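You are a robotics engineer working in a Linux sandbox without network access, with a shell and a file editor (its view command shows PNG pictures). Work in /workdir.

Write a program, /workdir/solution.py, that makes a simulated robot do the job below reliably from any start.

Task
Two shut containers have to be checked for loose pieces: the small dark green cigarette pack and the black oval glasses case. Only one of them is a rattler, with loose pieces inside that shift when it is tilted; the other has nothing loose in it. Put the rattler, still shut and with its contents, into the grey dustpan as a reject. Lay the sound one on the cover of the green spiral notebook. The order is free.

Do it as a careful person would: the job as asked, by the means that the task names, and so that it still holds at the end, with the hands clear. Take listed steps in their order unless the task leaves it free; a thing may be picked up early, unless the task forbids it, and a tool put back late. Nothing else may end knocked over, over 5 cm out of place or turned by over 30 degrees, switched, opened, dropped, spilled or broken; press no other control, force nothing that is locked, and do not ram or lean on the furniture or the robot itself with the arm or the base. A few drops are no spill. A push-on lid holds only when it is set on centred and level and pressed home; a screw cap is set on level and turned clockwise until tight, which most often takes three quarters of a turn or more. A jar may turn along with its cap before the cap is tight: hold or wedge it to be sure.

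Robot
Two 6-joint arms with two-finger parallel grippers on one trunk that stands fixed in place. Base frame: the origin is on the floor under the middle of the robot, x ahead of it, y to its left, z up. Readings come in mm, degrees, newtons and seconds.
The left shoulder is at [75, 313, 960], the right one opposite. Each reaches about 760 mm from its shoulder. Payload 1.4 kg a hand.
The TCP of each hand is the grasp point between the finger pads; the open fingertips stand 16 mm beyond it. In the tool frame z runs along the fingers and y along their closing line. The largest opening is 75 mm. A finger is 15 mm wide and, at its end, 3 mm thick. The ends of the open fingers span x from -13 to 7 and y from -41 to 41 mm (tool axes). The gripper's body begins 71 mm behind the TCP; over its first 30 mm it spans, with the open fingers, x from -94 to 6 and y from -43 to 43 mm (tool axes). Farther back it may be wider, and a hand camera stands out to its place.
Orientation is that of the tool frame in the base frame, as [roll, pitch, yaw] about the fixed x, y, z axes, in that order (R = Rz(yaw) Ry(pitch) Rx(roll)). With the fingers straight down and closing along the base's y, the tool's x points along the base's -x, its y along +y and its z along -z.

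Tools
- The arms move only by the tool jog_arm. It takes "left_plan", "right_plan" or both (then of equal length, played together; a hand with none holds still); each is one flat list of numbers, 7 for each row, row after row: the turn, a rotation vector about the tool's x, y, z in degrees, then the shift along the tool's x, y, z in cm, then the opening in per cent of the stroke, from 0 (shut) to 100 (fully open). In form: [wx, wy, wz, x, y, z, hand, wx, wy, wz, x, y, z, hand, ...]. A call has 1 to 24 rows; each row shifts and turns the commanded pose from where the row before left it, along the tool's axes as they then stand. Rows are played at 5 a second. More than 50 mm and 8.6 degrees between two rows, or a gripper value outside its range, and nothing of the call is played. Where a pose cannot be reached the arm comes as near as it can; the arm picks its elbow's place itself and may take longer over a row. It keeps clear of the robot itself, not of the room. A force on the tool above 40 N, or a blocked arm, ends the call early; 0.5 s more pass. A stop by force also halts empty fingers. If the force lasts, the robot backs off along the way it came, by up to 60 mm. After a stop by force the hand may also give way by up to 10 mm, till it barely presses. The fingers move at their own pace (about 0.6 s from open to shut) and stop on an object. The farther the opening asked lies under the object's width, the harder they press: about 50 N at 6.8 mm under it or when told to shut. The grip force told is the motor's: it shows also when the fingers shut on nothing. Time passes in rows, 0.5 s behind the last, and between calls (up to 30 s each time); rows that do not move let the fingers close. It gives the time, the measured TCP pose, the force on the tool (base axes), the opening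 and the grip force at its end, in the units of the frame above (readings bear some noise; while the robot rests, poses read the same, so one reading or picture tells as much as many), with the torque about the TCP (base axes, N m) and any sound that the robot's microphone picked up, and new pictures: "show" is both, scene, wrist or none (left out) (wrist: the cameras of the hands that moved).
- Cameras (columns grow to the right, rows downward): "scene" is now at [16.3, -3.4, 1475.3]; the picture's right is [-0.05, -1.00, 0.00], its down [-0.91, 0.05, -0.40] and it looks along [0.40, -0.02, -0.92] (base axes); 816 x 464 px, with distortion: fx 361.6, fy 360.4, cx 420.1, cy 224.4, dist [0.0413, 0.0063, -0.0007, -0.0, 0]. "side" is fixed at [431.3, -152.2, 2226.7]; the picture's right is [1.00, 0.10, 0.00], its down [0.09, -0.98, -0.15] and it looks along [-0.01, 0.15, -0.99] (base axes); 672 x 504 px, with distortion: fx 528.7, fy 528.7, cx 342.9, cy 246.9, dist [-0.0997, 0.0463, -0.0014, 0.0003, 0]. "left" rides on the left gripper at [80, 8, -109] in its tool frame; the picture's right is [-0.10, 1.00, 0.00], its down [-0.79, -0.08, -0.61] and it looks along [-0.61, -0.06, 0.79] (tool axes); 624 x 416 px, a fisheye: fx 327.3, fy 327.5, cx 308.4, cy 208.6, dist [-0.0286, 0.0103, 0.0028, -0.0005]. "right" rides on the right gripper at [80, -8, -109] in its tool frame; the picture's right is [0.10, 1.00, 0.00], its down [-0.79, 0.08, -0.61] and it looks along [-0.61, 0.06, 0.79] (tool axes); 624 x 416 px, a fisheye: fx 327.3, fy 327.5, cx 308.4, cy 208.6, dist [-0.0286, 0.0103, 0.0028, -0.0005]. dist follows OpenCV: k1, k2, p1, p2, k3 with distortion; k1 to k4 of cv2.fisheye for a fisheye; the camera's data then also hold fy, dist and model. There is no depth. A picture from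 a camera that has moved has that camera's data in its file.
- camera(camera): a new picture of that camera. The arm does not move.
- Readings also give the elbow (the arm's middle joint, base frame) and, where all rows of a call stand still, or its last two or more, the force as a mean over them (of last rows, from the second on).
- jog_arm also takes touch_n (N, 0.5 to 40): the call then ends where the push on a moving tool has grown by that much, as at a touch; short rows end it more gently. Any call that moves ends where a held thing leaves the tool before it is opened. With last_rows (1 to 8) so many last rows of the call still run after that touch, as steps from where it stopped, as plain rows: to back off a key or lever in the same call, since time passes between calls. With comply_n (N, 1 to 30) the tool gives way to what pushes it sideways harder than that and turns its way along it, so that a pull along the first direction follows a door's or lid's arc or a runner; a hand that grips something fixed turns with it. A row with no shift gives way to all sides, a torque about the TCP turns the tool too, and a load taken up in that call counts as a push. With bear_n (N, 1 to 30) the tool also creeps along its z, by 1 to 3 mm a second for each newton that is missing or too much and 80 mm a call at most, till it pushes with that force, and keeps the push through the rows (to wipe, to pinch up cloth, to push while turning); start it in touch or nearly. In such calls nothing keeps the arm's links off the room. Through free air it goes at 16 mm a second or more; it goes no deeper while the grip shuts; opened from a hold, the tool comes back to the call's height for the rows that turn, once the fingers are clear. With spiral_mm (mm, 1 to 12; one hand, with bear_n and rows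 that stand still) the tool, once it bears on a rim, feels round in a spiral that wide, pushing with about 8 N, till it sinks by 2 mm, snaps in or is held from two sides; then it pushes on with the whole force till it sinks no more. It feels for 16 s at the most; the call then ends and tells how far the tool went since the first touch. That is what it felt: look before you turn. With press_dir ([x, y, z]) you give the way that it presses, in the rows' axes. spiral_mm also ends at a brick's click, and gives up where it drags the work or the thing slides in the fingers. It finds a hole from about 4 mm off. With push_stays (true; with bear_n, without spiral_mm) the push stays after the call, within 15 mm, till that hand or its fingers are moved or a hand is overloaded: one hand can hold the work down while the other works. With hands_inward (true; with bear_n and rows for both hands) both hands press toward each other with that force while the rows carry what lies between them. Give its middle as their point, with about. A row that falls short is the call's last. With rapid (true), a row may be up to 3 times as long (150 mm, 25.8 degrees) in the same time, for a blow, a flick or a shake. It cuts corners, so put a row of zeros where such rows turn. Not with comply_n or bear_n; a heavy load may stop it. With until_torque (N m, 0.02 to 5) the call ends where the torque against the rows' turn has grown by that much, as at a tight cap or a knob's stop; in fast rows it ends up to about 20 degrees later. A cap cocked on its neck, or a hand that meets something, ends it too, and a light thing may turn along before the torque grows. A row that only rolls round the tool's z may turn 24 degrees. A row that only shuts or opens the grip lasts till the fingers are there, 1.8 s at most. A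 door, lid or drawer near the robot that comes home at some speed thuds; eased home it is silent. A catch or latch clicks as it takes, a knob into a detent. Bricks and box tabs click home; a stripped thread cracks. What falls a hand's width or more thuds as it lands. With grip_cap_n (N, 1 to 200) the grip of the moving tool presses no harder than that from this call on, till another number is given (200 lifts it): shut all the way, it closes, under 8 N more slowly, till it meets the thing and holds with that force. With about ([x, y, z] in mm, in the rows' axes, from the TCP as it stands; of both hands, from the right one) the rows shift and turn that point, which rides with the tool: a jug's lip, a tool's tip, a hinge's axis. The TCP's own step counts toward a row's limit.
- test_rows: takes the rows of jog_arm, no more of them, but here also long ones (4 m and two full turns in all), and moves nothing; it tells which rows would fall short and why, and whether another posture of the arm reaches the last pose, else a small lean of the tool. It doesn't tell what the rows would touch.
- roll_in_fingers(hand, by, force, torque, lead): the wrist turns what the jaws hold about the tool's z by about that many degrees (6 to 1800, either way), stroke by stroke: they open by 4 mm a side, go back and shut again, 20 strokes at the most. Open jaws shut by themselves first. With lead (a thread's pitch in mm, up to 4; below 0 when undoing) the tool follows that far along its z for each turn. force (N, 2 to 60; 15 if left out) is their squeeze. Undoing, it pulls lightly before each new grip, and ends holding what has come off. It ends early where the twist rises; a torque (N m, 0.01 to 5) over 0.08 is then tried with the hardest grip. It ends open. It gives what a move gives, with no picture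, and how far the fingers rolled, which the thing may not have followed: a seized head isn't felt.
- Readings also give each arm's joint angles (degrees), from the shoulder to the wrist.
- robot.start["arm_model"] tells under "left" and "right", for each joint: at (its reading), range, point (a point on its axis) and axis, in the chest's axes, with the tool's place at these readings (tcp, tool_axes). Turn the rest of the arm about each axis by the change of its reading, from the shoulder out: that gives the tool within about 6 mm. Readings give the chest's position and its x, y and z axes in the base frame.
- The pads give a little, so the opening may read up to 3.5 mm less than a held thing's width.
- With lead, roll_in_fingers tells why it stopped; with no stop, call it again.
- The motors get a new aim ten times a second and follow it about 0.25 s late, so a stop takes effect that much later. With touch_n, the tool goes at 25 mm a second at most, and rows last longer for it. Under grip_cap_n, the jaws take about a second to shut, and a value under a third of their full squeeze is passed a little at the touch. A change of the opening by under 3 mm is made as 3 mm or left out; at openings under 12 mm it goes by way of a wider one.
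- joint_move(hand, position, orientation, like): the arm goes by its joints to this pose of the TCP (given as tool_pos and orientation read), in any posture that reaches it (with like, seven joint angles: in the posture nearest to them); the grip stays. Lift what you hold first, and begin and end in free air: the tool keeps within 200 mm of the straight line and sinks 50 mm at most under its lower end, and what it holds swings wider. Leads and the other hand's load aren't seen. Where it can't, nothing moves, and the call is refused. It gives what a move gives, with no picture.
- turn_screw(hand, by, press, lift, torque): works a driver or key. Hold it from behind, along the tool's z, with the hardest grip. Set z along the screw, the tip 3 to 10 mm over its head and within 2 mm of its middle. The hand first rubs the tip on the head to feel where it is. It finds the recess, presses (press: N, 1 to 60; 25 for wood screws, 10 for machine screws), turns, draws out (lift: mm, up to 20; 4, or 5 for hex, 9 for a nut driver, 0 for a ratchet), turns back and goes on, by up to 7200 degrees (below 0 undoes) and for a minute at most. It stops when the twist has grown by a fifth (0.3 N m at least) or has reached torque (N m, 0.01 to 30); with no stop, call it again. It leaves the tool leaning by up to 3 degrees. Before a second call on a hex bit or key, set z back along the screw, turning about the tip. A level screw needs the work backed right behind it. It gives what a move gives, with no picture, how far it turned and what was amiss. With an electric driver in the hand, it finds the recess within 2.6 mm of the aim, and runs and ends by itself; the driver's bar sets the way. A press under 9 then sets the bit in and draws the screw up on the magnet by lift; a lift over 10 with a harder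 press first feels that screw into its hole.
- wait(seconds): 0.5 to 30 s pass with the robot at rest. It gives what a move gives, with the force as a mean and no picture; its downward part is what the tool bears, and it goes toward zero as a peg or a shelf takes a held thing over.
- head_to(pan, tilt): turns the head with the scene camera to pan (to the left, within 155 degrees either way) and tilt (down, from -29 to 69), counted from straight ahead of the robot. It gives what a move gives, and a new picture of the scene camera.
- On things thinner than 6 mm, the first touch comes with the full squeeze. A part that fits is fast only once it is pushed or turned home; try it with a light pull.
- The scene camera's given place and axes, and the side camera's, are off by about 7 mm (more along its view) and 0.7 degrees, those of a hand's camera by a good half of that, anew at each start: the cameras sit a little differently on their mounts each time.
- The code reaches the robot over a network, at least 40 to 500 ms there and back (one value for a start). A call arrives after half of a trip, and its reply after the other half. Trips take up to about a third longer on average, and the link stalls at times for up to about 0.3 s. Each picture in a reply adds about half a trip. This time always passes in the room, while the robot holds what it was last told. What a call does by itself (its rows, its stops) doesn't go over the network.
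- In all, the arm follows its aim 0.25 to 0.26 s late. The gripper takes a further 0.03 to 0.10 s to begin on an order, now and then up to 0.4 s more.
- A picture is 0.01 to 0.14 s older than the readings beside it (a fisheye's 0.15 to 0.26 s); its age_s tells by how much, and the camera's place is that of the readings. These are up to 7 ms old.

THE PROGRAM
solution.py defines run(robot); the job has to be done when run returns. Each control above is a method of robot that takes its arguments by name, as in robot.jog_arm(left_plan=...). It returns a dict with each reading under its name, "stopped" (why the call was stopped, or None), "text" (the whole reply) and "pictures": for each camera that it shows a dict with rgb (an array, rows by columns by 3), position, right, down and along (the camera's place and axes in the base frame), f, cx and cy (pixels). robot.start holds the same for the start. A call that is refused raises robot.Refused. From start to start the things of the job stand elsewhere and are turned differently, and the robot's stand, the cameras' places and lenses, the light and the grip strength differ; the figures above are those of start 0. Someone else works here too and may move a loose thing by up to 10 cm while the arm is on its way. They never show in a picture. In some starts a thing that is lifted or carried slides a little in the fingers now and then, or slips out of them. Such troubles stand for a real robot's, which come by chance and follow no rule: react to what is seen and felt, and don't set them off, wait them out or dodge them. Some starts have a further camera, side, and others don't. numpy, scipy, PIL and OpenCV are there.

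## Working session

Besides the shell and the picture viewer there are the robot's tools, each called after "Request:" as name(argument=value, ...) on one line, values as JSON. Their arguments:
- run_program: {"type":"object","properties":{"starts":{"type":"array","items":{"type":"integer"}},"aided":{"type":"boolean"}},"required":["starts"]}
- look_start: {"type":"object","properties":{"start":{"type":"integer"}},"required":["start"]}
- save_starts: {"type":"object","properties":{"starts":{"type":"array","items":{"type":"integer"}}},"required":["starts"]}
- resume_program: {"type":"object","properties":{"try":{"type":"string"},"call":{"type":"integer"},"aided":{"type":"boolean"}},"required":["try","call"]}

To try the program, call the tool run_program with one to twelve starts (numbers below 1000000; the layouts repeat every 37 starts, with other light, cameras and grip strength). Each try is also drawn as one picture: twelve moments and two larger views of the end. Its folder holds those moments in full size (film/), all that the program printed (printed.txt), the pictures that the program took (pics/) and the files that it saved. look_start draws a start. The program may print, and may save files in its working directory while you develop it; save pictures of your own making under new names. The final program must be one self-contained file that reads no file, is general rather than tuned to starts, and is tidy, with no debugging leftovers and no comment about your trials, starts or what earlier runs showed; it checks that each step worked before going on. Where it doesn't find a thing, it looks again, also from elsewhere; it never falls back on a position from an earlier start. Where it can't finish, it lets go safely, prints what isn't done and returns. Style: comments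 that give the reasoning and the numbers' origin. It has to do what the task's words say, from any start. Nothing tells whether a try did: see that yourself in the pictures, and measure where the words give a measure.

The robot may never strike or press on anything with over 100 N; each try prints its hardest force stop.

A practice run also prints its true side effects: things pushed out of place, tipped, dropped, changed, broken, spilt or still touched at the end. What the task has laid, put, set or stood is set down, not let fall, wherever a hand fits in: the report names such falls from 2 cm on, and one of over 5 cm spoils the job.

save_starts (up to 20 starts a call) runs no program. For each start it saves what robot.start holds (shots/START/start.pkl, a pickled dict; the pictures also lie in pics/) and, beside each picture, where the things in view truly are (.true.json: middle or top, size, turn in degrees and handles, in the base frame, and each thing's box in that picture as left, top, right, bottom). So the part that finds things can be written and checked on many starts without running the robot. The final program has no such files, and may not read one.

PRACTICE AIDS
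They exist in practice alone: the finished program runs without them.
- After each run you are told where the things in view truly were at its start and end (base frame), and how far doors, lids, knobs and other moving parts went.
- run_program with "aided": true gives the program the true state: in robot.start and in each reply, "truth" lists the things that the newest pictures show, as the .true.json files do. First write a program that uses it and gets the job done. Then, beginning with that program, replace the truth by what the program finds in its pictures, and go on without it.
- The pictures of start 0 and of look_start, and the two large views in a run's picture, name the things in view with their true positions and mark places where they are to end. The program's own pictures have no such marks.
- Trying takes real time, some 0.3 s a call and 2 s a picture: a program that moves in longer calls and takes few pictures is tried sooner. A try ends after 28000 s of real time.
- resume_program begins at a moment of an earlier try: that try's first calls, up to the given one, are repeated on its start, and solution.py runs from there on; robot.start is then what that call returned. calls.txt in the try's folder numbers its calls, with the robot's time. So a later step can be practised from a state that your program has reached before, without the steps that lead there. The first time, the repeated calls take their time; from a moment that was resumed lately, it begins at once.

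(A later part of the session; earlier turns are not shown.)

```bash
cd /workdir; cat src/c_vision.py
```

```text
# ------------------------------------------------------------------------------------ vision

class View:
    """A picture with its camera's geometry and a mask of the pixels that can be used."""

    def __init__(self, picture):
        self.place = np.array(picture['position'], float)
        u, _, v = np.linalg.svd(np.array([picture['right'], picture['down'], picture['along']], float))
        self.axes = u @ v
        self.focal = np.array([picture['f'], picture.get('fy', picture['f'])])
        self.centre = np.array([picture['cx'], picture['cy']])
        self.dist = np.array(picture.get('dist', np.zeros(5)), float)
        self.fisheye = picture.get('model') == 'fisheye'
        # Logarithms make edges equally strong in bright and dim light; the 6 calms the grain of black.
        rgb = np.asarray(picture['rgb'], np.float32)
        self.log = np.log(cv2.GaussianBlur(rgb, (0, 0), 0.6) + 6)
        red, green, blue = np.moveaxis(self.log, 2, 0)
        dark = -self.log.max(axis=2)
        # Most of the room is light grey, which gives its brightness and the camera's colour cast. The
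        # greens looked for are far from red but may lean to blue.
        cast = np.clip(np.median(green - red), -0.2, 0.15)
        self.features = np.dstack([dark - np.percentile(dark, 30), np.minimum(green - red - cast, green - blue + 0.25)])
        dark, green = np.moveaxis(self.features, 2, 0)
        self.paint = np.clip(np.dstack([(dark - 0.45) / 0.3, (green - 0.05) / 0.1,
                                        np.minimum((0.8 - dark) / 0.3, (0.25 - green) / 0.1)]), 0, 1)
        self.usable = np.zeros(rgb.shape[:2], np.uint8)
        self.usable[2:-2, 2:-2] = 1
        if self.fisheye:        # the corners beyond 64 degrees are black
            v, u = np.indices(self.usable.shape)
            self.usable[np.hypot(u - self.centre[0], v - self.centre[1]) > 1.03 * self.focal[0]] = 0

    def pixels(self, points):
        q = (np.asarray(points, float) - self.place) @ self.axes.T
        k = self.dist
        if self.fisheye:
            r = np.maximum(np.hypot(q[..., 0], q[..., 1]), 1e-9)
            t = np.arctan2(r, q[..., 2])
            xy = q[..., :2] * (t * np.polyval([k[3], k[2], k[1], k[0], 1], np.minimum(t * t, 1.5)) / r)[..., None]
        else:
            x, y = (q[..., i] / np.maximum(q[..., 2], 1.0) for i in (0, 1))
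            r2 = np.minimum(x * x + y * y, 3.0)     # the lens model holds only inside the picture
            g = np.polyval([k[4], k[1], k[0], 1], r2)
            xy = np.stack([x * g + 2 * k[2] * x * y + k[3] * (r2 + 2 * x * x),
                           y * g + 2 * k[3] * x * y + k[2] * (r2 + 2 * y * y)], axis=-1)
        return np.clip(xy * self.focal + self.centre, -5000, 5000)

    def sample(self, image, pixels):
        """The image's values at a 2-D array of pixels, and whether each of them can be used."""
        u, v = (np.ascontiguousarray(pixels[..., i], np.float32) for i in (0, 1))
        return (cv2.remap(image, u, v, cv2.INTER_LINEAR, borderMode=cv2.BORDER_REPLICATE),
                cv2.remap(self.usable, u, v, cv2.INTER_NEAREST) > 0)

    def hide(self, points, margin=4):
        """Mask whatever lies behind the convex hull of these points."""
        hull = cv2.convexHull(np.round(self.pixels(points)).astype(np.int32))
        cv2.fillConvexPoly(self.usable, hull, 0)
        cv2.polylines(self.usable, [hull], True, 0, 2 * margin)


def cut(lines, spacing):
    """Cut polylines into short pieces: their starts, their ends and their sort of edge."""
    starts, ends, sorts = [], [], []
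    for line, sort in lines:
        points = along(line, 2 + int(np.linalg.norm(np.diff(line, axis=0), axis=1).sum() / spacing))
        starts.append(points[:-1])
        ends.append(points[1:])
        sorts += [sort] * (len(points) - 1)
    return np.vstack(starts), np.vstack(ends), np.array(sorts)


def edges_of(kind, eye, pieces):
    """The edges that a thing shows to a camera at `eye`, both in the thing's own frame."""
    lines = list(kind.lines)
    if kind.hull is not None:
        sight = -eye / np.linalg.norm(eye)
        right = np.cross(sight, [1.0, 0.0, 0.0])
        right /= np.linalg.norm(right)
        q = (kind.hull - eye) @ np.array([right, np.cross(right, sight), sight]).T
        rim = cv2.convexHull((1000 * q[:, :2] / q[:, 2:]).astype(np.float32), returnPoints=False).ravel()
        lines.append((kind.hull[np.r_[rim, rim[0]]], DARK))
    return cut(lines, 2 * (kind.size[0] + kind.size[1]) / pieces)


def fit_edges(view, edges, project, spread, reaches):
    """Adjust parameters until a model's edges lie on the picture's.

    edges(p) gives the model's pieces of edge, project(p, points) their pixels. The parameters start
    at zero and are held there with the standard deviations `spread`. Each round looks for edges as
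    many pixels to either side as `reaches` says. Returns the parameters, the share of the model's
    edges that is in view, and the share of those that the picture confirms.
    """
    spread = np.asarray(spread, float)
    p = np.zeros(len(spread))
    for reach in reaches:
        starts, ends, sorts = edges(p)
        middles = (starts + ends) / 2
        at = project(p, middles)
        run = project(p, ends) - project(p, starts)
        normal = run[:, ::-1] * [1, -1] / np.maximum(np.linalg.norm(run, axis=1), 1e-6)[:, None]
        # A step is the difference of the means to both sides. They are wide in the early rounds, so
        # that print and the case's thin strap hardly count. All is sampled in half pixels.
        band = max(4, min(int(1.4 * reach), 20))
        steps = np.arange(-2 * reach, 2 * reach + 1) / 2
        across = (np.arange(-2 * reach - band, 2 * reach + band) + 0.5) / 2
        profile, usable = view.sample(view.features, at[:, None] + across[:, None] * normal[:, None])
        profile = np.where((sorts == GREEN)[:, None], profile[..., 1], profile[..., 0])
        sums = np.cumsum(np.pad(profile, ((0, 0), (1, 0))), axis=1)
        rise = (sums[:, 2 * band:] - 2 * sums[:, band:-band] + sums[:, :-2 * band]) / band
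        rise *= usable[:, 2 * band - 1:] & usable[:, :1 - 2 * band]
        rise[sorts == ANY] = np.abs(rise[sorts == ANY])
        best = np.argmax(rise * np.exp(-0.5 * (steps / (reach + 2)) ** 2), axis=1)
        rows = np.arange(len(best))
        peak = np.clip(rise - 0.6 * rise[rows, best][:, None], 0, None) * (np.abs(steps - steps[best][:, None]) <= 2)
        offset = peak @ steps / np.maximum(peak.sum(axis=1), 1e-9)
        seen = usable[:, usable.shape[1] // 2]
        found = seen & (rise[rows, best] > 0.1)         # about three times the grain
        slope = np.stack([((project(p + 0.01 * step, middles) - at) * normal).sum(axis=1) / 0.01
                          for step in np.diag(spread)], axis=1)
        change = np.zeros(len(p))
        for scale in np.geomspace(reach, max(reach / 5, 0.7), 6):
            # Stray edges (shadows, print, the case's strap) fade as the scale shrinks. Neighbouring
            # pieces err alike, so each counts as uncertain by three times the scale.
            weight = found / (1 + ((offset - slope @ change) / scale) ** 2) ** 2 / (3 * scale) ** 2
            change = np.linalg.solve(slope.T * weight @ slope + np.eye(len(p)), slope.T * weight @ offset - p / spread)
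        p = p + change * spread
    confirmed = found & (np.abs(offset - slope @ change) < 1.6)
    return p, seen.mean(), confirmed.sum() / max(seen.sum(), 1)


@dataclass(frozen=True, eq=False)
class Sighting:
    thing: Thing
    tilt: np.ndarray        # rotation from the camera's reported axes to its true ones
    seen: float             # share of its edges that is in view
    quality: float          # share of those that is confirmed; halved if its colours are wrong


def as_shown(thing, tilt, pivot):
    """The pose in which a thing shows to a camera that is tilted about a pivot without knowing it."""
    return pose(pivot - tilt.T @ pivot, tilt.T) @ thing.frame


def refine(view, thing, pivot=None, reaches=(6, 4, 3, 3)):
    """Fit a thing that lies level near this guess.

    Its height is fitted too, by its size in the picture. With a pivot (the TCP, for a hand's camera)
    so is the hand's tilt, as the hand lies up to 6 degrees from its reading.
    """
    def decode(p):
        tilt = np.eye(3) if pivot is None else Rotation.from_rotvec([p[4], p[5], 0]).as_matrix()
        return replace(thing, place=thing.place + p[:3], yaw=thing.yaw + p[3]), tilt

    def frame(p):
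        return as_shown(*decode(p), view.place if pivot is None else pivot)

    spread = [30, 30, 10, 0.3] + ([] if pivot is None else [rad(3), rad(3)])
    p, seen, confirmed = fit_edges(
        view, lambda p: edges_of(thing.kind, apply(np.linalg.inv(frame(p)), view.place), 120),
        lambda p, points: view.pixels(apply(frame(p), points)), spread, reaches)
    colours = [1.0]
    for spots, colour in thing.kind.spots():
        paint, usable = view.sample(view.paint, view.pixels(apply(frame(p), spots))[None])
        if usable.any():        # print, glare or a thing on top may cover up to 40 % of a patch
            colours.append(paint[..., colour][usable].mean() / 0.6)
    return Sighting(*decode(p), seen, confirmed * (1 + min(colours)) / 2)


class Plan:
    """A picture laid flat on a level plane: a square of cells, rows along x and columns along y."""

    def __init__(self, view, middle, radius, cell):
        self.cell = cell
        ticks = np.arange(-radius, radius + cell, cell)
        self.places = np.asarray(middle, float) + np.stack(
            [*np.meshgrid(ticks, ticks, indexing='ij'), np.zeros((len(ticks),) * 2)], axis=-1)
        self.pixels = view.pixels(self.places)


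def candidates(view, kind, middle, radius, count):
    """The likeliest poses of a thing within a radius: its edges are slid and turned over the plan."""
    cell, step = (3.0, rad(9)) if kind.size[0] < 100 else (5.0, rad(4))
    pad = int((0.5 * np.hypot(*kind.size[:2]) + 60) / cell)
    plan = Plan(view, middle + kind.level * UP, radius + pad * cell, cell)
    features, usable = view.sample(cv2.GaussianBlur(view.features, (0, 0), 1.5 if view.fisheye else 0.4), plan.pixels)
    features = cv2.GaussianBlur(features, (0, 0), 1.0)
    usable = cv2.erode(usable.astype(np.uint8), np.ones((3, 3)))
    slopes = [[np.float32(usable * g) for g in np.gradient(features[..., k])] for k in (0, 1)]
    paint = cv2.GaussianBlur(view.sample(view.paint, plan.pixels)[0] * usable[..., None], (0, 0), 1.0)
    matches = {}

    def match(sort, sector):
        """How well each cell suits an edge that faces this way; capped, so no one edge rules."""
        if (sort, sector) not in matches:
            gx, gy = slopes[int(sort == GREEN)]
            c, s = np.float32(np.cos(sector * np.pi / 18)), np.float32(np.sin(sector * np.pi / 18))
            across, aslant = gx * c + gy * s, np.abs(gy * c - gx * s)
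            fit = (0.5 * np.abs(across) if sort == ANY else across) - 0.5 * aslant
            matches[sort, sector] = np.clip(fit / 0.12, 0, 1)
        return matches[sort, sector]

    side = len(usable) - 2 * pad
    best, best_yaw = np.zeros((side, side), np.float32), np.zeros((side, side))
    for yaw in np.arange(0, 2 * np.pi if kind.two_ended else np.pi, step):
        frame = Thing(kind, middle, yaw).frame
        starts, ends, sorts = edges_of(kind, apply(np.linalg.inv(frame), view.place), 28)
        rays = apply(frame, np.stack([starts, ends])) - view.place
        flat = view.place + rays * (middle[2] + kind.level - view.place[2]) / rays[..., 2:] - middle
        score = np.zeros_like(best)
        for start, end, sort in zip(*flat, sorts):
            i, j = pad + np.clip(np.round((start + end)[:2] / 2 / cell).astype(int), -pad, pad)
            score += match(sort, int(round(bearing(end - start) * 18 / np.pi + 9)) % 36)[i:i + side, j:j + side]
        colours = [sum(paint[i:i + side, j:j + side, colour] for i, j in
                       pad + np.round((apply(frame, spots) - middle)[:, :2] / cell).astype(int)) / len(spots)
                   for spots, colour in kind.spots()]
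        score *= (1 + np.minimum(np.min(colours, axis=0) / 0.6, 1)) / len(sorts)
        best_yaw[score > best] = yaw
        best = np.maximum(best, score)
    best *= np.linalg.norm((plan.places - middle)[pad:-pad, pad:-pad, :2], axis=2) < radius
    found = []
    for _ in range(count):
        i, j = np.unravel_index(np.argmax(best), best.shape)
        found.append(Thing(kind, plan.places[i + pad, j + pad] - kind.level * UP, best_yaw[i, j]))
        cv2.circle(best, (int(j), int(i)), int(kind.size[1] / 3 / cell), 0, -1)
    return found


def rank(sighting):
    return sighting.quality * min(1, sighting.seen + 0.4)


def find_from_afar(view, kind, middle, radius):
    """The best sighting of a thing around `middle`, on a support of that height."""
    guesses = candidates(view, kind, middle, radius, 6)
    if kind.size[0] < 100:      # the pack's silhouette depends much on where it lies, so look again around each
        guesses = [candidates(view, kind, guess.place, 25, 1)[0] for guess in guesses]
    if kind.two_ended:
        guesses += [replace(guess, yaw=guess.yaw + np.pi) for guess in guesses]
    best = max((refine(view, guess) for guess in guesses), key=rank)
    # From so far, size tells the height poorly: slide the thing along the line of sight to its support.
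    sight = best.thing.place - view.place
    return replace(best, thing=replace(best.thing, place=view.place + sight * (middle[2] - view.place[2]) / sight[2]))


def find_from_hand(view, expected, pivot):
    """The best sighting of a thing near where it is expected, or up to 130 mm off if it was moved."""
    kind, reaches = expected.kind, (18, 12, 8, 5, 3, 3)
    guesses = [expected] + candidates(view, kind, expected.place, 130, 3)
    if kind.two_ended:
        guesses += [replace(guess, yaw=guess.yaw + np.pi) for guess in guesses[1:]]
    best = max((refine(view, guess, pivot, reaches) for guess in guesses), key=rank)
    # A fit may have caught on a shadow or on the strap, so try again from a little to each side.
    again = [replace(best.thing, place=apply(best.thing.frame, step) * [1, 1, 0] + expected.place * UP)
             for step in ([0, 0, 0], [12, 0, 0], [-12, 0, 0], [0, 5, 0], [0, -5, 0])]
    if kind.glossy:
        again += [replace(guess, kind=replace(kind, hull=kind.hull[kind.hull[:, 2] > 0])) for guess in again]
    best = max([best] + [refine(view, guess, pivot, reaches[1:]) for guess in again], key=rank)
    return replace(best, thing=replace(best.thing, kind=kind))


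def strap_side(view, frame):
    """Above zero if the case's strap, a dark line 2 mm wide, shows on its +y side; below zero if on the other."""
    x, across = np.meshgrid(np.linspace(-32, 32, 17), np.arange(-8.0, 7.0), indexing='ij')
    strengths = []
    for side in (1, -1):
        points = np.stack([x, side * (strap_reach(x) + across), np.full_like(x, CASE.level)], axis=-1)
        dark, usable = view.sample(view.features[..., DARK], view.pixels(apply(frame, points)))
        line = (dark[:, 2:-2] - np.maximum(dark[:, :-4], dark[:, 4:])) * (usable[:, :-4] & usable[:, 4:])
        strengths.append(np.clip(line, 0, None).max(axis=1).mean())
    return strengths[0] - strengths[1]


def fit_mount(view, tool):
    """Where the open fingers truly are in a hand camera's picture.

    The camera sits some 3 mm off on its mount, half of what the case leaves free beside each finger.
    Returns the shift, in the tool's axes, and the share of the fingers' outline that was confirmed.
    """
    outline = np.array([[6.5, 58.5, -45], [6.5, 49.5, -24], [6.5, 45, -12], [6.5, 42.5, 0], [6.5, 40.5, 12],
                        [6, 39, 17], [0, 38, 17], [-6, 37.5, 13], [-13, 37.5, 6], [-25, 37.5, -12], [-40, 37.5, -35]])
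    edges = cut([(outline, DARK), (outline[::-1] * [1, -1, 1], DARK)], 2.0)
    shift, _, confirmed = fit_edges(view, lambda p: edges, lambda p, points: view.pixels(apply(tool, points + p)),
                                    [4, 4, 4], (24, 14, 9, 5, 3, 3))
    return shift, confirmed


def hide_hand(view, tool, width):
    """Mask the fingers and the gripper's body in its own camera's picture."""
    for side in (1, -1):
        for part in ([[7, 0, 17], [7, 4, 14], [-13, 0, 8], [7, 8, -14], [-27, 0, -14]],
                     [[7, 8, -14], [-27, 0, -14], [7, 27, -54], [7, 27, -68], [-65, 0, -68]]):
            view.hide(apply(tool, (np.array(part) + [0, width / 2, 0]) * [1, side, 1]))
    view.hide(apply(tool, [[6, y, z] for y in range(-60, 61, 20) for z in (-62, -100)]))
```

```bash
cd /workdir; cat src/d_arm.py src/e_plan.py
```

```text
# -------------------------------------------------------------------------------------- arms

class Trouble(Exception):
    """A step did not work. The job goes on from a fresh look."""


class Reach:
    """Kinematics of one arm. Lengths and limits are those of robot.start['arm_model'].

    The joints are: swivel, shoulder, elbow, wrist pitch, wrist yaw and roll.
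    """
    OFFSET, UPPER, FORE, BEND, WRIST = 20.0, 264.0, 252.3, rad(13.76), 74.0
    TCP = np.array([44.0, 0.0, 166.3])      # from the last two joints, in the tool's axes
    # 5 degrees inside the limits. The elbow stays 22 degrees short of straight: nearer to it, the
    # joints' friction is reckoned as a force of over 40 N and stops the arm.
    LOW, HIGH = rad([-100, -83, 36, -83, -83, -113]), rad([100, 113, 170, 83, 83, 113])

    def __init__(self, side):
        self.side = side
        self.outward = 1 if side == 'left' else -1
        self.root = np.array([60.0, 300.0 * self.outward, 960.0])

    def links(self, q):
        """The places of shoulder, elbow, wrist and last joints, and the tool's pose."""
        swivel = turn(2, q[0])
        joints = [self.root + swivel[:, 0] * self.OFFSET]
        for length, pitch in ((self.UPPER, q[1]), (self.FORE, q[1] + q[2] - self.BEND), (self.WRIST, sum(q[1:4]))):
            joints.append(joints[-1] + swivel @ [np.sin(pitch), 0, np.cos(pitch)] * length)
        axes = swivel @ turn(1, sum(q[1:4])) @ turn(0, q[4]) @ turn(2, q[5])
        return joints, pose(joints[-1] + axes @ self.TCP, axes)

    def angles(self, tool):
        """Joint angles for a pose, elbow up. Out of reach, the elbow comes out straight."""
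        x, y, z = tool[:3, 3] - tool[:3, :3] @ self.TCP - self.root
        swivel = np.arctan2(y, x)
        axes = turn(2, -swivel) @ tool[:3, :3]
        pitch = np.arctan2(axes[0, 2], axes[2, 2]) % (2 * np.pi)
        out, up = np.hypot(x, y) - self.OFFSET - self.WRIST * np.sin(pitch), z - self.WRIST * np.cos(pitch)
        bend = np.arccos(np.clip((out ** 2 + up ** 2 - self.UPPER ** 2 - self.FORE ** 2)
                                 / (2 * self.UPPER * self.FORE), -1, 1))
        shoulder = np.arctan2(out, up) - np.arctan2(self.FORE * np.sin(bend), self.UPPER + self.FORE * np.cos(bend))
        elbow = bend + self.BEND
        return np.array([swivel, shoulder, elbow, pitch - shoulder - elbow,
                         -np.arcsin(np.clip(axes[1, 2], -1, 1)), np.arctan2(axes[1, 0], axes[1, 1])])

    def slack(self, tool):
        """How far the tightest joint is from its limit; below zero the pose is out of reach."""
        q = self.angles(tool)
        return min((q - self.LOW).min(), (self.HIGH - q).min())

    def inward(self, place):
        """Level direction from a place toward the arm's root."""
        return (self.root - place) * [1, 1, 0] / apart(self.root, place)

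    def within_reach(self, tool):
        """The pose, drawn toward the robot as far as the elbow needs it."""
        while self.angles(tool)[2] < self.LOW[2] and apart(tool[:3, 3], self.root) > 200:
            tool = shifted(tool, 4 * self.inward(tool[:3, 3]))
        return tool


def facing(heading, lean, roll=0.0):
    """Axes of a hand that points down, leans toward `heading` and is then rolled.

    Without a roll its camera hangs on the underside, so it can lean 45 degrees at most at the desk.
    """
    return turn(2, heading) @ turn(1, np.pi - lean) @ turn(2, roll)


def hand_points(width):
    """Points all over a hand with that opening, in the tool's axes: the fingers' first."""
    fingers = [[x, side * (width / 2 + y), z] for side in (1, -1) for x, y, z in (
        (6, 2, 17), (-6, 2, 13), (7, 8, -12), (-25, 5, -12), (7, 16, -33), (7, 27, -55), (-50, 15, -55))]
    body = [[x, y, z] for x in range(-94, 7, 25) for y in (-43, 0, 43) for z in (-71, -101)]
    camera = [[x, y, z] for x in (68, 98) for y in (-22, 22) for z in (-102, -130)]
    wrist = [[x, y, -166] for x in (-80, -8) for y in (-36, 36)]
    return np.array(fingers + body + camera + wrist, float)


class Arm(Reach):
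    """One arm, with its last readings, its commanded pose and what its camera has taught it."""

    def __init__(self, robot, side):
        super().__init__(side)
        self.robot = robot
        self.readings = robot.start
        self.aim = self.tool            # the commanded pose, from which the rows count
        self.opening = 75.0             # as commanded
        self.load = None                # the kind of thing that is held,
        self.grip = None                # the tool's pose in that thing's frame,
        self.source = None              # and the thing as it lay before
        self.sounds = 0                 # calls in which the microphone picked something up
        self.offset = np.zeros(3)       # from a place as the head sees it to the same in this arm's readings
        self.mount, self.mount_quality = np.zeros(3), 0.0
        self.fit_camera()

    def read(self, name):
        return self.readings[f'{self.side}_{name}']

    @property
    def tool(self):
        return pose(self.read('tool_pos'), Rotation.from_euler('xyz', self.read('orientation'), degrees=True).as_matrix())

    def play(self, path, show=False, **options):
        """Go through these poses, one to a row."""
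        for first in range(0, len(path), 24):
            rows = []
            for target in path[first:first + 24]:
                step = np.linalg.inv(self.aim) @ target
                rows += [*Rotation.from_matrix(step[:3, :3]).as_rotvec(degrees=True), *step[:3, 3] / 10,
                         self.opening / 0.75]
                self.aim = target
            if show and first + 24 >= len(path):
                options['show'] = 'wrist'
            try:
                self.readings = self.robot.jog_arm(**{f'{self.side}_plan': [float(v) for v in rows]}, **options)
            except self.robot.Refused as refusal:
                self.aim = self.tool
                raise Trouble(f'a move of the {self.side} arm was refused: {refusal}') from refusal
            heard = self.readings.get('heard')
            self.sounds += bool(heard) and 'thud' not in str(heard)     # a thud is something that fell
            problem = self.readings['stopped']
            if problem:         # a stop also takes the robot's own command back to about where the tool is
                self.aim = self.tool
            # Empty fingers are either shut, or still on their way and then without force.
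            if self.load and (self.read('width') < 12 or self.read('grasp_force') < self.load.squeeze / 4):
                problem, self.load = f'the {self.load.name} is no longer in the fingers', None
            if problem:
                raise Trouble(f'{self.side} arm: {problem}')

    def line(self, aim, pace=20, rest=0, **options):
        """Straight to a commanded pose, by `pace` mm and 6 degrees a row at most, then `rest` rows at rest."""
        start = self.aim
        shift = aim[:3, 3] - start[:3, 3]
        spin = Rotation.from_matrix(start[:3, :3].T @ aim[:3, :3]).as_rotvec()
        count = 1 + int(max(np.linalg.norm(shift) / pace, np.linalg.norm(spin) / rad(6)))
        self.play([pose(start[:3, 3] + shift * part, start[:3, :3] @ Rotation.from_rotvec(spin * part).as_matrix())
                   for part in np.arange(1, count + 1) / count] + [aim] * rest, **options)

    def move(self, target, **options):
        """Straight to a nearby pose, counted from where the tool is.

        The soft arm trails its command by up to 15 mm. So the next step of an approach makes up for
        what the one before left over.
        """
        tool = self.tool
        self.line(self.within_reach(pose(self.aim[:3, 3] + target[:3, 3] - tool[:3, 3],
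                                         target[:3, :3] @ tool[:3, :3].T @ self.aim[:3, :3])), **options)

    def rise(self, height, **options):
        """Straight up, drawing in where the arm is stretched out."""
        self.line(self.within_reach(shifted(self.aim, height * UP)), **options)

    def swing(self, *targets, rest=0, **options):
        """Long moves through free air, by the joints so that none meets its limit; slower with a load."""
        longest, widest = (50, rad(11)) if self.load else (70, rad(14))
        path = [self.aim]
        for target in map(self.within_reach, targets):
            start = path[-1]
            first, last = self.angles(start), self.angles(target)
            for count in range(1, 100):
                leg = []
                for part in np.arange(1, count + 1) / count:
                    tool = self.links(first + (last - first) * part)[1]
                    sag = start[2, 3] + (target[2, 3] - start[2, 3]) * part - tool[2, 3]
                    leg.append(shifted(tool, max(sag, 0) * UP))
                if all(np.linalg.norm(b[:3, 3] - a[:3, 3]) < longest
                       and Rotation.from_matrix(a[:3, :3].T @ b[:3, :3]).magnitude() < widest
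                       for a, b in zip([start] + leg, leg)):
                    break
            path += leg + [leg[-1]]         # fast rows would cut the corner without this rest
        self.play(path[1:] + [path[-1]] * rest, rapid=True, **options)

    def park(self):
        """Fold the arm out to its side, high above the desk and out of the head's view of it."""
        self.opening = 75.0
        parked = self.links(rad([72 * self.outward, 10, 88, 80, 0, 0]))[1]
        if not np.allclose(self.aim, parked, atol=0.01):
            self.swing(parked)

    def learn_offset(self, change):
        self.offset = np.clip(self.offset + change, -45, 45)

    def fit_camera(self):
        """Keep the best fit of the open fingers; a dark background spoils some."""
        if self.read('width') > 73:
            mount, quality = fit_mount(View(self.readings['pictures'][self.side]), self.tool)
            if quality > max(self.mount_quality, 0.6):
                self.mount, self.mount_quality = mount, quality

    def hide_in(self, view):
        """Mask this arm and its load in another camera's picture. Its links are about 110 mm thick."""
        joints, tool = self.links(self.angles(self.tool))
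        cube = np.array([[x, y, z] for x in (-55, 55) for y in (-55, 55) for z in (-55, 55)])
        for a, b in zip(joints, joints[1:]):
            view.hide(np.vstack([a + cube, b + cube]), 2)
        view.hide(apply(tool, hand_points(self.read('width'))))
        if self.load:
            view.hide(apply(tool @ np.linalg.inv(self.grip), self.load.hull))

    def view(self):
        """The picture that came with the last move, with the hand masked."""
        self.fit_camera()
        view = View(self.readings['pictures'][self.side])
        view.place -= self.tool[:3, :3] @ self.mount
        hide_hand(view, self.tool, self.read('width'))
        return view
# ---------------------------------------------------------------------------------- planning
# Choices are weighed by costs. A cost of 1 is a small drawback, and infinity rules a choice out.

TILT = rad(60)                          # loose things slide at 45 degrees at the latest
DEPTH = 20.0                            # height of the TCP over the foot of a thing that it grips
TIP = np.array([1.0, 0.0, 17.0])        # the end of the shut fingers, in the tool's axes


def gap(points, things):
    """The least room between these points and the things; below zero a point is inside one."""
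    least = np.inf
    for thing in things:
        x, y, z = ((points - thing.place) @ turn(2, thing.yaw)).T
        for x0, x1, y0, y1, top in thing.kind.blocks:
            least = min(least, np.max([x0 - x, x - x1, y0 - y, y - y1, z - top], axis=0).min())
    return least


def footprint(thing):
    """Points along a container's outline; the case's round ends count as cut off by 5 mm."""
    x, y = np.array(thing.kind.size[:2]) / 2 - (5 if thing.kind is CASE else 0)
    return apply(thing.frame, along(rectangle(-x, x, y, 0), 25))


def margin(points, goal):
    """How far these points lie inside the goal's bed; below zero one sticks out."""
    x0, x1, half_width, _ = goal.kind.bed
    x, y, _ = apply(np.linalg.inv(goal.frame), points).T
    return np.min([x - x0, x1 - x, half_width - np.abs(y)])


def strain(arm, thing, grip, things):
    """Cost of holding a thing where it lies.

    The head's places are off by about 20 mm, so 25 mm of room and 20 degrees in each joint should be spare.
    """
    tool = thing.frame @ grip
    slack = arm.slack(tool)
    if slack < 0:
        return np.inf
    higher = [other for other in things if other.place[2] + other.kind.size[2] > thing.place[2] + 3]
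    room = gap(apply(tool, hand_points(75)), higher)
    return np.inf if room < -3 else max(1 - slack / rad(20), 0) * 3 + max(1 - room / 25, 0) ** 2 * 6


def grips(kind):
    """Ways to hold a container across its width: (cost, the tool's pose in its frame).

    Leaning out adds reach, and so does holding it nearer to one end. The grip is deep, so that the
    thing can slide a long way before it falls: the TCP is 20 mm up, which leaves 3 mm under the tips.
    """
    return [((lean / 25) ** 2 + max(lean - 35, 0) / 5 + ((shift - kind.shifts[0]) / 11) ** 2,
             pose(turn(2, end) @ [-shift, 0, DEPTH], facing(end, rad(lean))))
            for end in (0, np.pi) for lean in (0, 10, 20, 28, 35, 40, 45) for shift in kind.shifts]


def holds_on(arm, thing, things):
    """The grips that this arm can take on a thing where it lies, with their costs."""
    found = [(cost + strain(arm, thing, grip, things), grip) for cost, grip in grips(thing.kind)]
    return [(cost, grip) for cost, grip in found if cost < np.inf]


def berths_on(goal, kind):
    """Places for a container on or in its goal: (cost, the container there), the best first."""
    x0, x1, half_width, height = goal.kind.bed
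    found = []
    for x in np.array([-36, -18, 0, 18, 36]) + (x0 + x1) / 2:
        for y in np.linspace(-0.6, 0.6, 7) * half_width:
            for yaw in rad(np.arange(0, 360, 15)):
                berth = Thing(kind, apply(goal.frame, [x, y, height]), goal.yaw + yaw)
                room = margin(footprint(berth), goal)
                if room > -8:
                    found.append((max(1 - room / 50, 0) ** 2 * 12 + np.hypot(x - (x0 + x1) / 2, y) / 60, berth))
    return sorted(found, key=lambda entry: entry[0])


def best_berth(arm, grip, berths, things):
    """The cheapest of these berths for a thing held with this grip: (cost, berth)."""
    best = np.inf, None
    for cost, berth in berths:
        if cost >= best[0]:
            break
        cost += strain(arm, berth, grip, things)
        if cost < best[0]:
            best = cost, berth
    return best


def free_spots(view, ground, things):
    """Places on the bare desk with their free radius. `ground` are places where things have lain.

    The floor is as grey as the desk, so only the area between those places counts.
    """
    cell = 5.0
    plan = Plan(view, np.array([480.0, 0.0, DESK]), 320, cell)
    log, usable = view.sample(view.log, plan.pixels)
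    light = view.sample(view.paint, plan.pixels)[0][..., LIGHT]
    # Edges of things are steeper than 4 % a cell; the arms' soft shadows are not.
    steep = np.hypot(*np.gradient(cv2.GaussianBlur(log, (0, 0), 0.8), axis=(0, 1))).max(axis=2) > 0.04
    bare = usable & (light > 0.5) & ~steep
    for thing in things:        # the dustpan's floor looks like the desk, too
        bare &= (np.abs((plan.places - thing.place) @ turn(2, thing.yaw))[..., :2] > np.array(thing.kind.size[:2]) / 2).any(axis=2)
    room = cell * cv2.distanceTransform(np.uint8(bare), cv2.DIST_L2, 5)
    hull = cv2.convexHull(np.array(ground, np.float32)[:, :2].copy())
    return [(place, radius) for place, radius in zip(plan.places[::4, ::4].reshape(-1, 3), room[::4, ::4].ravel())
            if radius > 35 and cv2.pointPolygonTest(hull, (float(place[0]), float(place[1])), True) > -radius / 2]


def relay_berths(giver, taker, kind, spots, berths, things):
    """Places on the desk from which the other arm can take a container on to one of these berths."""
    onward = [(cost + best_berth(taker, grip, berths, things)[0], grip) for cost, grip in grips(kind)]
    onward = [(cost, grip) for cost, grip in onward if cost < np.inf]
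    needed = np.hypot(*kind.size[:2]) / 2 + 30

    def cramped(radius):
        return max(1 - radius / needed, 0) ** 2 * 40

    def far(place):     # beyond 480 mm a hand has to lean out
        return sum(max(apart(place, arm.root) - 480, 0) for arm in (taker, giver)) / 40

    found = []
    for place, radius in sorted(spots, key=lambda spot: cramped(spot[1]) + far(spot[0]))[:10]:
        for yaw in rad(np.arange(0, 180, 15)):
            berth = Thing(kind, place, yaw)
            if gap(footprint(berth), things) > 12:
                cost = cramped(radius) + min([np.inf] + [
                    cost + strain(taker, berth, grip, things) for cost, grip in onward])
                found += [(cost, berth), (cost, replace(berth, yaw=yaw + np.pi))]
    return sorted(found, key=lambda entry: entry[0])


def pushing_pose(arm, tip, roll, tilt):
    """The steepest pose in which the shut fingers, coming from the arm's root, reach this place.

    Rolled on its side the hand can lean by 65 degrees before its body is as low as its tips.
    """
    for lean in rad(np.arange(25, 66, 2)):
        axes = tilt.T @ facing(bearing(tip - arm.root), lean, roll)
        tool = pose(tip - axes @ TIP, axes)
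        if arm.slack(tool) > (rad(8) if lean < rad(58) else 0):
            return tool
    return None


def best_stroke(arm, pack, things, tilt):
    """A push with the shut fingers that brings the pack nearer: the tool's poses along it.

    The fingers slide on the pack's top, so they go down behind it, or as far behind as they reach,
    and push through its middle. Friction lets that push be turned inward by 30 degrees.
    """
    inward = arm.inward(pack.place)
    best = 0, None
    for angle in rad(np.arange(-100, 101, 10)):
        outward = turn(2, angle) @ -inward
        # The fingertips keep 14 mm from the pack's outline: their half width and the arm's error.
        start = pack.place + outward / np.max(np.abs(outward @ turn(2, pack.yaw))[:2] / (np.array(pack.kind.size[:2]) / 2 + 14))
        way = turn(2, np.sign(angle) * max(abs(angle) - rad(30), 0)) @ inward
        # The pack turns as it goes and slips off a push from the side sooner. 530 mm out, any grip reaches it.
        length = 14 + np.clip(apart(pack.place, arm.root) - 530, 30, 45 + 35 * max(np.cos(angle), 0))
        if gap(footprint(replace(pack, place=pack.place + way * length)), things) < 5:
            continue
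        # From the side, the fingers push with their straight edge, which is on the camera's side.
        for roll in (-np.pi / 2, np.pi / 2) if abs(angle) < rad(35) else (-np.sign(angle) * np.pi / 2,):
            path = [pushing_pose(arm, start + 5 * UP + way * part * length, roll, tilt) for part in (0, 0.5, 1)]
            if all(tool is not None for tool in path):
                room = min(gap(apply(tool, hand_points(0)), things) for tool in path)
                gain = (2 + np.cos(angle)) * (way @ inward) * np.clip(room / 20, 0, 1)
                if gain > best[0]:
                    best = gain, path
    return best[1]


def tilted(arm, spot, heading, angle):
    """The tool's pose with its load tilted lengthwise above a spot, as low as both stay clear."""
    axes = turn(2, heading) @ arm.grip[:3, :3] @ turn(1, angle)
    points = np.vstack([hand_points(arm.load.size[1]), apply(np.linalg.inv(arm.grip), arm.load.hull)])
    return pose([*spot[:2], DESK + CARRY + 5 - (points @ axes[2]).min()], axes)


def tilting_poses(arm, spot):
    """Poses near a spot with the load level, tilted one way and tilted the other.

    The wrist can't tilt both ways in one place, so each pose has a place and a heading of its own.
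    """
    steps = [np.array([x, y, 0]) for x in range(-150, 151, 50) for y in range(-150, 151, 50)]
    choices = []
    for angle in (0, TILT, -TILT):
        poses = [tilted(arm, spot, heading, angle) for heading in rad(np.arange(0, 360, 15))]
        choices.append([(np.linalg.norm(step) / 100, arm.angles(shifted(tool, step)), shifted(tool, step))
                        for tool in poses for step in steps if arm.slack(shifted(tool, step)) > rad(3 if angle else 10)])
    if not all(choices):
        raise Trouble(f'the {arm.side} arm has no room to tilt the {arm.load.name}')
    costs, angles = ([np.array([choice[k] for choice in some]) for some in choices] for k in (0, 1))
    # Each tilted pose should be near the level one in its joints, and that near the present pose.
    ways = [costs[k] + np.linalg.norm(angles[0][:, None] - angles[k], axis=2) for k in (1, 2)]
    total = costs[0] + sum(way.min(axis=1) for way in ways) + np.linalg.norm(angles[0] - arm.angles(arm.aim), axis=1) / 4
    level = np.argmin(total)
    return choices[0][level][2], choices[1][ways[0][level].argmin()][2], choices[2][ways[1][level].argmin()][2]
```

```bash
cd /workdir; cat src/f_hand.py src/g_job.py
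```

```text
# ---------------------------------------------------------------------------------- handling

SHIFT = 0.06        # N m; the least change of torque that stands out from the readings' noise of 0.02
SINK = 7.0          # a load that has slid this far toward the fingertips has used up half of its hold


def look_at(arm, thing):
    """Find a thing in the picture that came with the arm's last move.

    Returns it, the hand's true tilt and, for the case, the side of its strap.
    """
    view, pivot = arm.view(), arm.tool[:3, 3]
    sighting = find_from_hand(view, thing, pivot)
    if rank(sighting) < 0.5:
        raise Trouble(f'the {arm.side} hand does not see the {thing.kind.name} where it was')
    found = sighting.thing
    if abs(wrap(found.yaw - thing.yaw)) > np.pi / 2:        # keep the same end in front
        found = replace(found, yaw=found.yaw + np.pi)
    return found, sighting.tilt, strap_side(view, as_shown(found, sighting.tilt, pivot)) if thing.kind is CASE else 0


def moved(a, b, distance, degrees):
    return apart(a.place, b.place) > distance or abs(wrap(2 * (a.yaw - b.yaw))) / 2 > rad(degrees)


def pull_in(arm, pack, things):
    """Draw the pack toward the robot with one stroke of the shut fingers."""
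    # Look from above where the stroke would begin, or from as near to that as the arm gets.
    path = best_stroke(arm, pack, things, np.eye(3)) or [
        pose(pack.place, facing(bearing(pack.place - arm.root), rad(60), np.pi / 2))]
    arm.opening = 0
    arm.swing(shifted(path[0], 80 * UP), show=True)
    found, tilt, _ = look_at(arm, pack)
    if moved(found, pack, 50, 25):
        raise Trouble('the pack has been moved')
    arm.learn_offset(found.place - pack.place)
    pack, things = found, [replace(thing, place=thing.place + found.place - pack.place) for thing in things]
    path = best_stroke(arm, pack, things, tilt)
    if path is None:
        raise Trouble('the fingertips reach no side of the pack')
    arm.swing(shifted(path[0], 38 * UP), show=True)
    found = look_at(arm, pack)[0]
    if moved(found, pack, 15, 12):
        raise Trouble('the pack has been moved')
    path = [shifted(tool, found.place - pack.place) for tool in path]
    # Behind the pack the fingers come to rest on its far edge; the soft arm then presses with about 5 N.
    arm.move(path[0], pace=10)
    lag = np.clip(path[0][2, 3] - arm.tool[2, 3], -8, 8) + arm.aim[2, 3] - path[0][2, 3]
    for tool in path[1:]:
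        arm.line(shifted(tool, lag * UP), pace=10)
    arm.rise(CARRY + 40)


def pick_up(arm, thing, grip):
    """Close in on a container, looking on the way, grip it and lift it."""
    kind, tilt, strap = thing.kind, np.eye(3), 0
    # A finger covers 15 mm to each side of the TCP; that is where it meets the strap.
    bulge = strap_reach(abs(grip[0, 3]) - 15) - kind.size[1] / 2 if kind is CASE else 0

    def backed(distance):
        """The grip's pose, drawn back along the fingers. It is 1 mm off centre, away from the round side
        of the case: a finger glides down that side, but would catch on the strap."""
        tool = thing.frame @ shifted(grip, [0, np.sign(strap) * (bulge / 2 + 1), 0])
        axes = tilt.T @ tool[:3, :3]
        return pose(tool[:3, 3] - distance * axes[:, 2], axes)

    def off(distance):
        """How far the hand is from there: across the thing, and in height."""
        error = arm.tool[:3, 3] - backed(distance)[:3, 3]
        return abs(error @ thing.frame[:3, 1]), error[2]

    arm.opening = 75
    arm.swing(shifted(backed(110), backed(0)[:3, 0] * 15), show=True)
    found, tilt, strap = look_at(arm, thing)
    if moved(found, thing, 60, 25):
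        raise Trouble(f'the {kind.name} has been moved')
    arm.learn_offset(found.place - thing.place)
    thing = found
    if arm.slack(backed(0)) < -rad(3):
        raise Trouble(f'the {kind.name} lies farther away than it seemed')
    # Someone may move it until the last moment, so look twice more; 28 mm back the tips are just above it.
    for distance in (60, 28):
        arm.move(backed(distance), rest=1, show=True)
        found, tilt, side = look_at(arm, thing)
        if moved(found, thing, 18, 12):
            raise Trouble(f'the {kind.name} has been moved')
        thing, strap = found, strap + side
    for _ in range(3):          # the less room the fingers have, the better they are centred
        if off(28)[0] > 1 + (75 - kind.size[1] - bulge) / 8:
            arm.move(backed(28))
    arm.move(backed(0), pace=8)
    if off(0)[1] > 2.5:
        arm.move(backed(0))
    if off(0)[1] > 9:
        raise Trouble(f'the fingers did not get down beside the {kind.name}')
    arm.opening = 0
    arm.play([arm.aim] * 3, grip_cap_n=kind.squeeze)
    if not kind.widths[0] < arm.read('width') < kind.widths[1]:
        raise Trouble(f'the fingers did not get a square hold on the {kind.name}')
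    arm.load, arm.grip, arm.source = kind, np.linalg.inv(thing.frame) @ arm.tool, thing
    arm.rise(CARRY + 15, pace=25)


def has_slid(arm):
    """Find the level load in the last picture, note where it now sits and tell if it needs a new grip."""
    view, tool = arm.view(), arm.tool
    frame = tool @ np.linalg.inv(arm.grip)
    guesses = [Thing(arm.load, apply(frame, step), bearing(frame[:3, 0]))
               for step in ([0, 0, 0], [0, 0, -8], [10, 0, -3], [-10, 0, -3])]
    sighting = max((refine(view, guess, tool[:3, 3], (12, 8, 5, 3, 3)) for guess in guesses), key=rank)
    if rank(sighting) > 0.45:
        arm.grip = pose(apply(np.linalg.inv(sighting.thing.frame), tool[:3, 3]), arm.grip[:3, :3])
    return arm.grip[2, 3] > DEPTH + 2 + SINK or abs(arm.grip[0, 3]) > arm.load.size[0] / 3


class Check:
    """What tilting has shown of one container; it is kept over several grips.

    Loose pieces may be heard. They also stay at the end that was down last, which shows in the
    torque about the fingers' closing line once the container is level again.
    """

    def __init__(self):
        self.shifts = []        # that torque's change, for each time that both ends were down
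        self.sounds = 0

    @property
    def signs(self):
        """Above 1 the container rattles. A single sound may come from elsewhere."""
        return max(abs(np.mean(self.shifts or [0])) / SHIFT, self.sounds / 1.5)

    @property
    def done(self):
        """A quiet container needs one round, and one that shows any sign gets five."""
        return len(self.shifts) >= (1 if self.signs < 0.5 else 5)

    def tilt(self, arm, spot):
        """Tilt the load to each end in turn, until the check is done or the load needs a new grip."""
        level, *ends = tilting_poses(arm, spot)
        # Friction adds 0.03 N m against each joint's last motion, so they all come to rest from the same side.
        beside = arm.links(arm.angles(level) + rad([3, -5, 4, 4, 4, 4]))[1]
        arm.swing(level, show=True)
        while not self.done:
            arm.sounds, torques = 0, []
            for end in ends:
                if has_slid(arm):
                    return
                arm.swing(end, beside, level, rest=1, show=True)
                torques.append(np.dot(arm.read('moment'), arm.tool[:3, 1]))
            self.shifts.append(torques[0] - torques[1])
            self.sounds += arm.sounds
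        print(f'Tilted the {arm.load.name}:', 'it rattles.' if self.signs > 1 else 'nothing was heard or felt.')


def lower(arm, berth):
    """Lower the load onto a berth until the arm stalls, and ease the push again.

    The force reading is mostly friction, but a touch shows plainly as a hand that stops sinking. A
    load that has turned in the fingers touches early, with one end; pressing on lays it flat.
    Returns how far above the berth's height the load has come to rest.
    """
    target, stalls = berth.frame @ arm.grip, 0
    for _ in range(14):
        height = arm.tool[2, 3]
        arm.move(shifted(arm.tool, -9 * UP) if stalls else pose([*target[:2, 3], height - 9], target[:3, :3]))
        stalls = stalls + 1 if height - arm.tool[2, 3] < 3.5 else 0
        if stalls >= (2 if height - target[2, 3] < 12 else 3):
            arm.rise(9 * stalls - 6)
            return arm.tool[2, 3] - target[2, 3]
        if height - target[2, 3] < -35:
            break
    raise Trouble(f'nothing bears the {berth.kind.name} at its place')


def let_go(arm):
    arm.opening, arm.load = 75, None
    arm.play([arm.aim] * 2)
    arm.rise(CARRY + 20)
# --------------------------------------------------------------------------------------- job

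class Job:
    """Each round starts from a fresh look at the desk and does the next thing that is missing."""

    def __init__(self, robot):
        self.robot = robot
        self.arms = Arm(robot, 'left'), Arm(robot, 'right')
        self.things = {}        # as the head last saw them
        self.ground = []        # places where things have lain
        self.spots = []         # of bare desk between those
        self.checks = {CASE: Check(), PACK: Check()}
        self.laid = set()       # the containers that were set down at their goals, and did not fall there
        self.misses = 0         # rounds in a row that ended in trouble
        self.chance = np.random.default_rng(0)

    def goal_of(self, kind):
        """Exactly one container rattles. Pieces that fit in the pack may be too light to hear or feel,
        so it is the rattler unless the case shows signs, and the stronger ones."""
        rattler = CASE if self.checks[CASE].signs > max(self.checks[PACK].signs, 1) else PACK
        return DUSTPAN if kind is rattler else NOTEBOOK

    def views(self):
        """Pictures of the desk from ever other sides, each with its shift against the head's places."""
        for pan, tilt in ((5, 55), (30, 48), (-25, 52)):
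            yield View(self.robot.head_to(pan=pan, tilt=tilt)['pictures']['scene']), np.zeros(3)
        for arm in self.arms:       # leaning by 38 degrees, a hand has its camera look straight down
            arm.swing(pose([520, 200 * arm.outward, DESK + 280], facing(0, rad(38))), show=True)
            view = arm.view()
            arm.park()
            yield view, arm.offset

    def survey(self):
        """Find all four things, with both arms out of the way."""
        for arm in self.arms:
            arm.park()
        best, overview = {}, None
        for count, (view, offset) in enumerate(self.views()):
            overview = overview or view
            for kind in (PACK, CASE, NOTEBOOK, DUSTPAN):
                if kind not in best or rank(best[kind][0]) < 0.7:
                    # The circle takes in all that the two arms reach on the desk.
                    sighting = find_from_afar(view, kind, np.array([400.0, 40.0, DESK]) + offset, 600)
                    if kind not in best or rank(sighting) > rank(best[kind][0]):
                        best[kind] = sighting, view.place, offset
            # A thing in the clear ranks above 0.8, against a dark ground about 0.6, and clutter below 0.5.
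            if all(rank(sighting) >= (0.7 if count < 2 else 0.55) for sighting, _, _ in best.values()):
                break
        for kind, (sighting, _, _) in best.items():
            if rank(sighting) < 0.5:
                raise Trouble(f'the {kind.name} was not found')
        self.things = {kind: replace(sighting.thing, place=sighting.thing.place - offset)
                       for kind, (sighting, _, offset) in best.items()}
        for kind in (PACK, CASE):       # what lies on a goal is higher than the desk, and so nearer to the eye
            thing, eye = self.things[kind], best[kind][1]
            for goal in (NOTEBOOK, DUSTPAN):
                raised = thing.place + (eye - thing.place) * goal.bed[3] / (eye[2] - DESK)
                if margin([raised], self.things[goal]) > 0:
                    self.things[kind] = replace(thing, place=raised)
        self.ground += [thing.place for thing in self.things.values()]
        self.spots = free_spots(overview, self.ground, self.things.values())

    def goals_have_moved(self, arm):
        """Look past the working arm at the notebook and the dustpan, and note any new place."""
        view = View(self.robot.camera(camera='scene')['pictures']['scene'])
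        arm.hide_in(view)
        changed = False
        for kind in (NOTEBOOK, DUSTPAN):
            old = self.things[kind]
            there = refine(view, old)
            if there.seen > 0.3 and there.quality > 0.75 and not moved(there.thing, old, 12, 6):
                continue
            new = find_from_afar(view, kind, old.place, 130)
            if new.seen > 0.3 and new.quality > max(0.7, there.quality) and moved(new.thing, old, 12, 6):
                self.things[kind], changed = new.thing, True
        if changed:
            self.spots = [(place, min(radius, gap(place[None], self.things.values()))) for place, radius in self.spots]
        return changed

    def missing(self):
        """The containers that are not yet checked and at their goals. The head's places of two things
        in one picture agree within about 10 mm, so that much may seem to stick out."""
        return [kind for kind in (CASE, PACK) if not self.checks[kind].done or kind not in self.laid
                or margin(footprint(self.things[kind]), self.things[self.goal_of(kind)]) < -12]

    def seen_by(self, arm, kind):
        """A thing, and the list of the others, in an arm's own readings."""
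        things = {key: replace(thing, place=thing.place + arm.offset) for key, thing in self.things.items()}
        return things.pop(kind), list(things.values())

    def berths(self, arm, kind):
        """Where this arm may take a container: to its goal, or to the desk for the other arm."""
        thing, others = self.seen_by(arm, kind)
        direct = berths_on(self.seen_by(arm, self.goal_of(kind))[0], thing.kind)
        spots = [(place + arm.offset, radius) for place, radius in self.spots]
        relays = relay_berths(arm, self.arms[arm is self.arms[0]], thing.kind, spots, direct, others)
        return sorted(direct + [(cost + 2, berth) for cost, berth in relays], key=lambda entry: entry[0])

    def plan(self, kind):
        """The arm, grip and berth for a container's next move. After trouble, chance brings in other grips."""
        plans = []
        for arm in self.arms:
            thing, others = self.seen_by(arm, kind)
            holds = holds_on(arm, thing, others)
            berths = self.berths(arm, kind) if holds else []
            for cost, grip in holds:
                onward, berth = best_berth(arm, grip, berths, others)
                if berth:
                    plans.append((cost + onward + self.chance.uniform(0, 2 * max(self.misses - 1, 0)), arm, grip, berth))
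        if not plans:
            raise Trouble(f'no arm can take the {kind.name} to the {self.goal_of(kind).name}')
        return min(plans, key=lambda plan: plan[0])[1:]

    def bring(self, kind):
        """Pick a container up, check it if that is still to do, and set it down at or nearer to its goal."""
        arm, grip, berth = self.plan(kind)
        before = arm.offset
        self.laid.discard(kind)
        pick_up(arm, self.seen_by(arm, kind)[0], grip)
        if not self.checks[kind].done:      # near the berth is well inside the desk's edges, should it fall
            self.checks[kind].tilt(arm, 0.3 * arm.source.place + 0.7 * (berth.place + arm.offset - before))
        for _ in range(4):
            _, berth = best_berth(arm, arm.grip, self.berths(arm, kind), self.seen_by(arm, kind)[1])
            if berth is None:
                raise Trouble(f'the {kind.name} is not held so that it could be set down at its goal')
            arm.swing(shifted(berth.frame @ arm.grip, CARRY * UP), show=True)
            has_slid(arm)
            if self.goals_have_moved(arm):
                continue
            arm.move(shifted(berth.frame @ arm.grip, 22 * UP))
            if not self.goals_have_moved(arm):
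                break
            arm.rise(CARRY - 10)
        else:
            raise Trouble(f'the goal of the {kind.name} does not stay in one place')
        if lower(arm, berth) > 22:      # the arm's own error in height is 12 mm at most
            raise Trouble(f'something is under the {kind.name}')
        let_go(arm)
        self.laid.add(kind)

    def advance(self):
        """Do the next step. The pack is drawn in first, while the case cannot yet be knocked off the notebook."""
        missing = self.missing()
        if PACK in missing:
            arm = min(self.arms, key=lambda arm: apart(arm.root, self.things[PACK].place))
            pack, others = self.seen_by(arm, PACK)
            if apart(pack.place, arm.root) > 540 and not any(cost < 3.5 for cost, _ in holds_on(arm, pack, others)):
                return pull_in(arm, pack, others)
        return self.bring(missing[0])

    def recover(self):
        """Leave both hands empty and above everything. A load goes back to where it came from."""
        for arm in self.arms:
            for attempt in range(4):
                try:
                    if arm.load:
                        if attempt < 2:
                            arm.rise(max(DESK + CARRY + 30 - arm.tool[2, 3], 0))
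                            arm.swing(shifted(arm.source.frame @ arm.grip, CARRY * UP))
                        else:       # the way back is barred, so it goes down where it is
                            frame = arm.tool @ np.linalg.inv(arm.grip)
                            arm.source = Thing(arm.load, np.array([*frame[:2, 3], DESK]), bearing(frame[:3, 0]))
                        lower(arm, arm.source)
                        let_go(arm)
                    if arm.tool[2, 3] < DESK + CARRY + 20:
                        if arm.opening == 0 and arm.read('width') > 3:      # something is between the fingers
                            arm.opening = min(arm.read('width') + 10, 75)
                            arm.play([arm.aim] * 2)
                        arm.rise(DESK + CARRY + 45 - arm.tool[2, 3])
                    break
                except Trouble as trouble:
                    print(f'While clearing the {arm.side} hand: {trouble}.')

    def work(self):
        """A job without trouble takes 3 to 8 rounds; give up after 30, or after 8 bad ones in a row."""
        for rounds_left in range(30, -1, -1):
            try:
                self.survey()
                if not self.missing():
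                    print('Done:', ' and '.join(f'the {kind.name} lies {"in" if self.goal_of(kind) is DUSTPAN else "on"} '
                                                f'the {self.goal_of(kind).name}' for kind in (CASE, PACK)) + '.')
                    return
                if not rounds_left:
                    break
                self.advance()
                self.misses = 0
            except Trouble as trouble:
                print(f'Looking again: {trouble}.')
                self.recover()
                self.misses += 1
                if self.misses == 8:
                    break
        for kind in self.missing() if self.things else (CASE, PACK):
            print(f'Not done: the {kind.name} is not', 'set down at its goal.' if self.checks[kind].done else 'checked and sorted.')


def run(robot):
    Job(robot).work()
```

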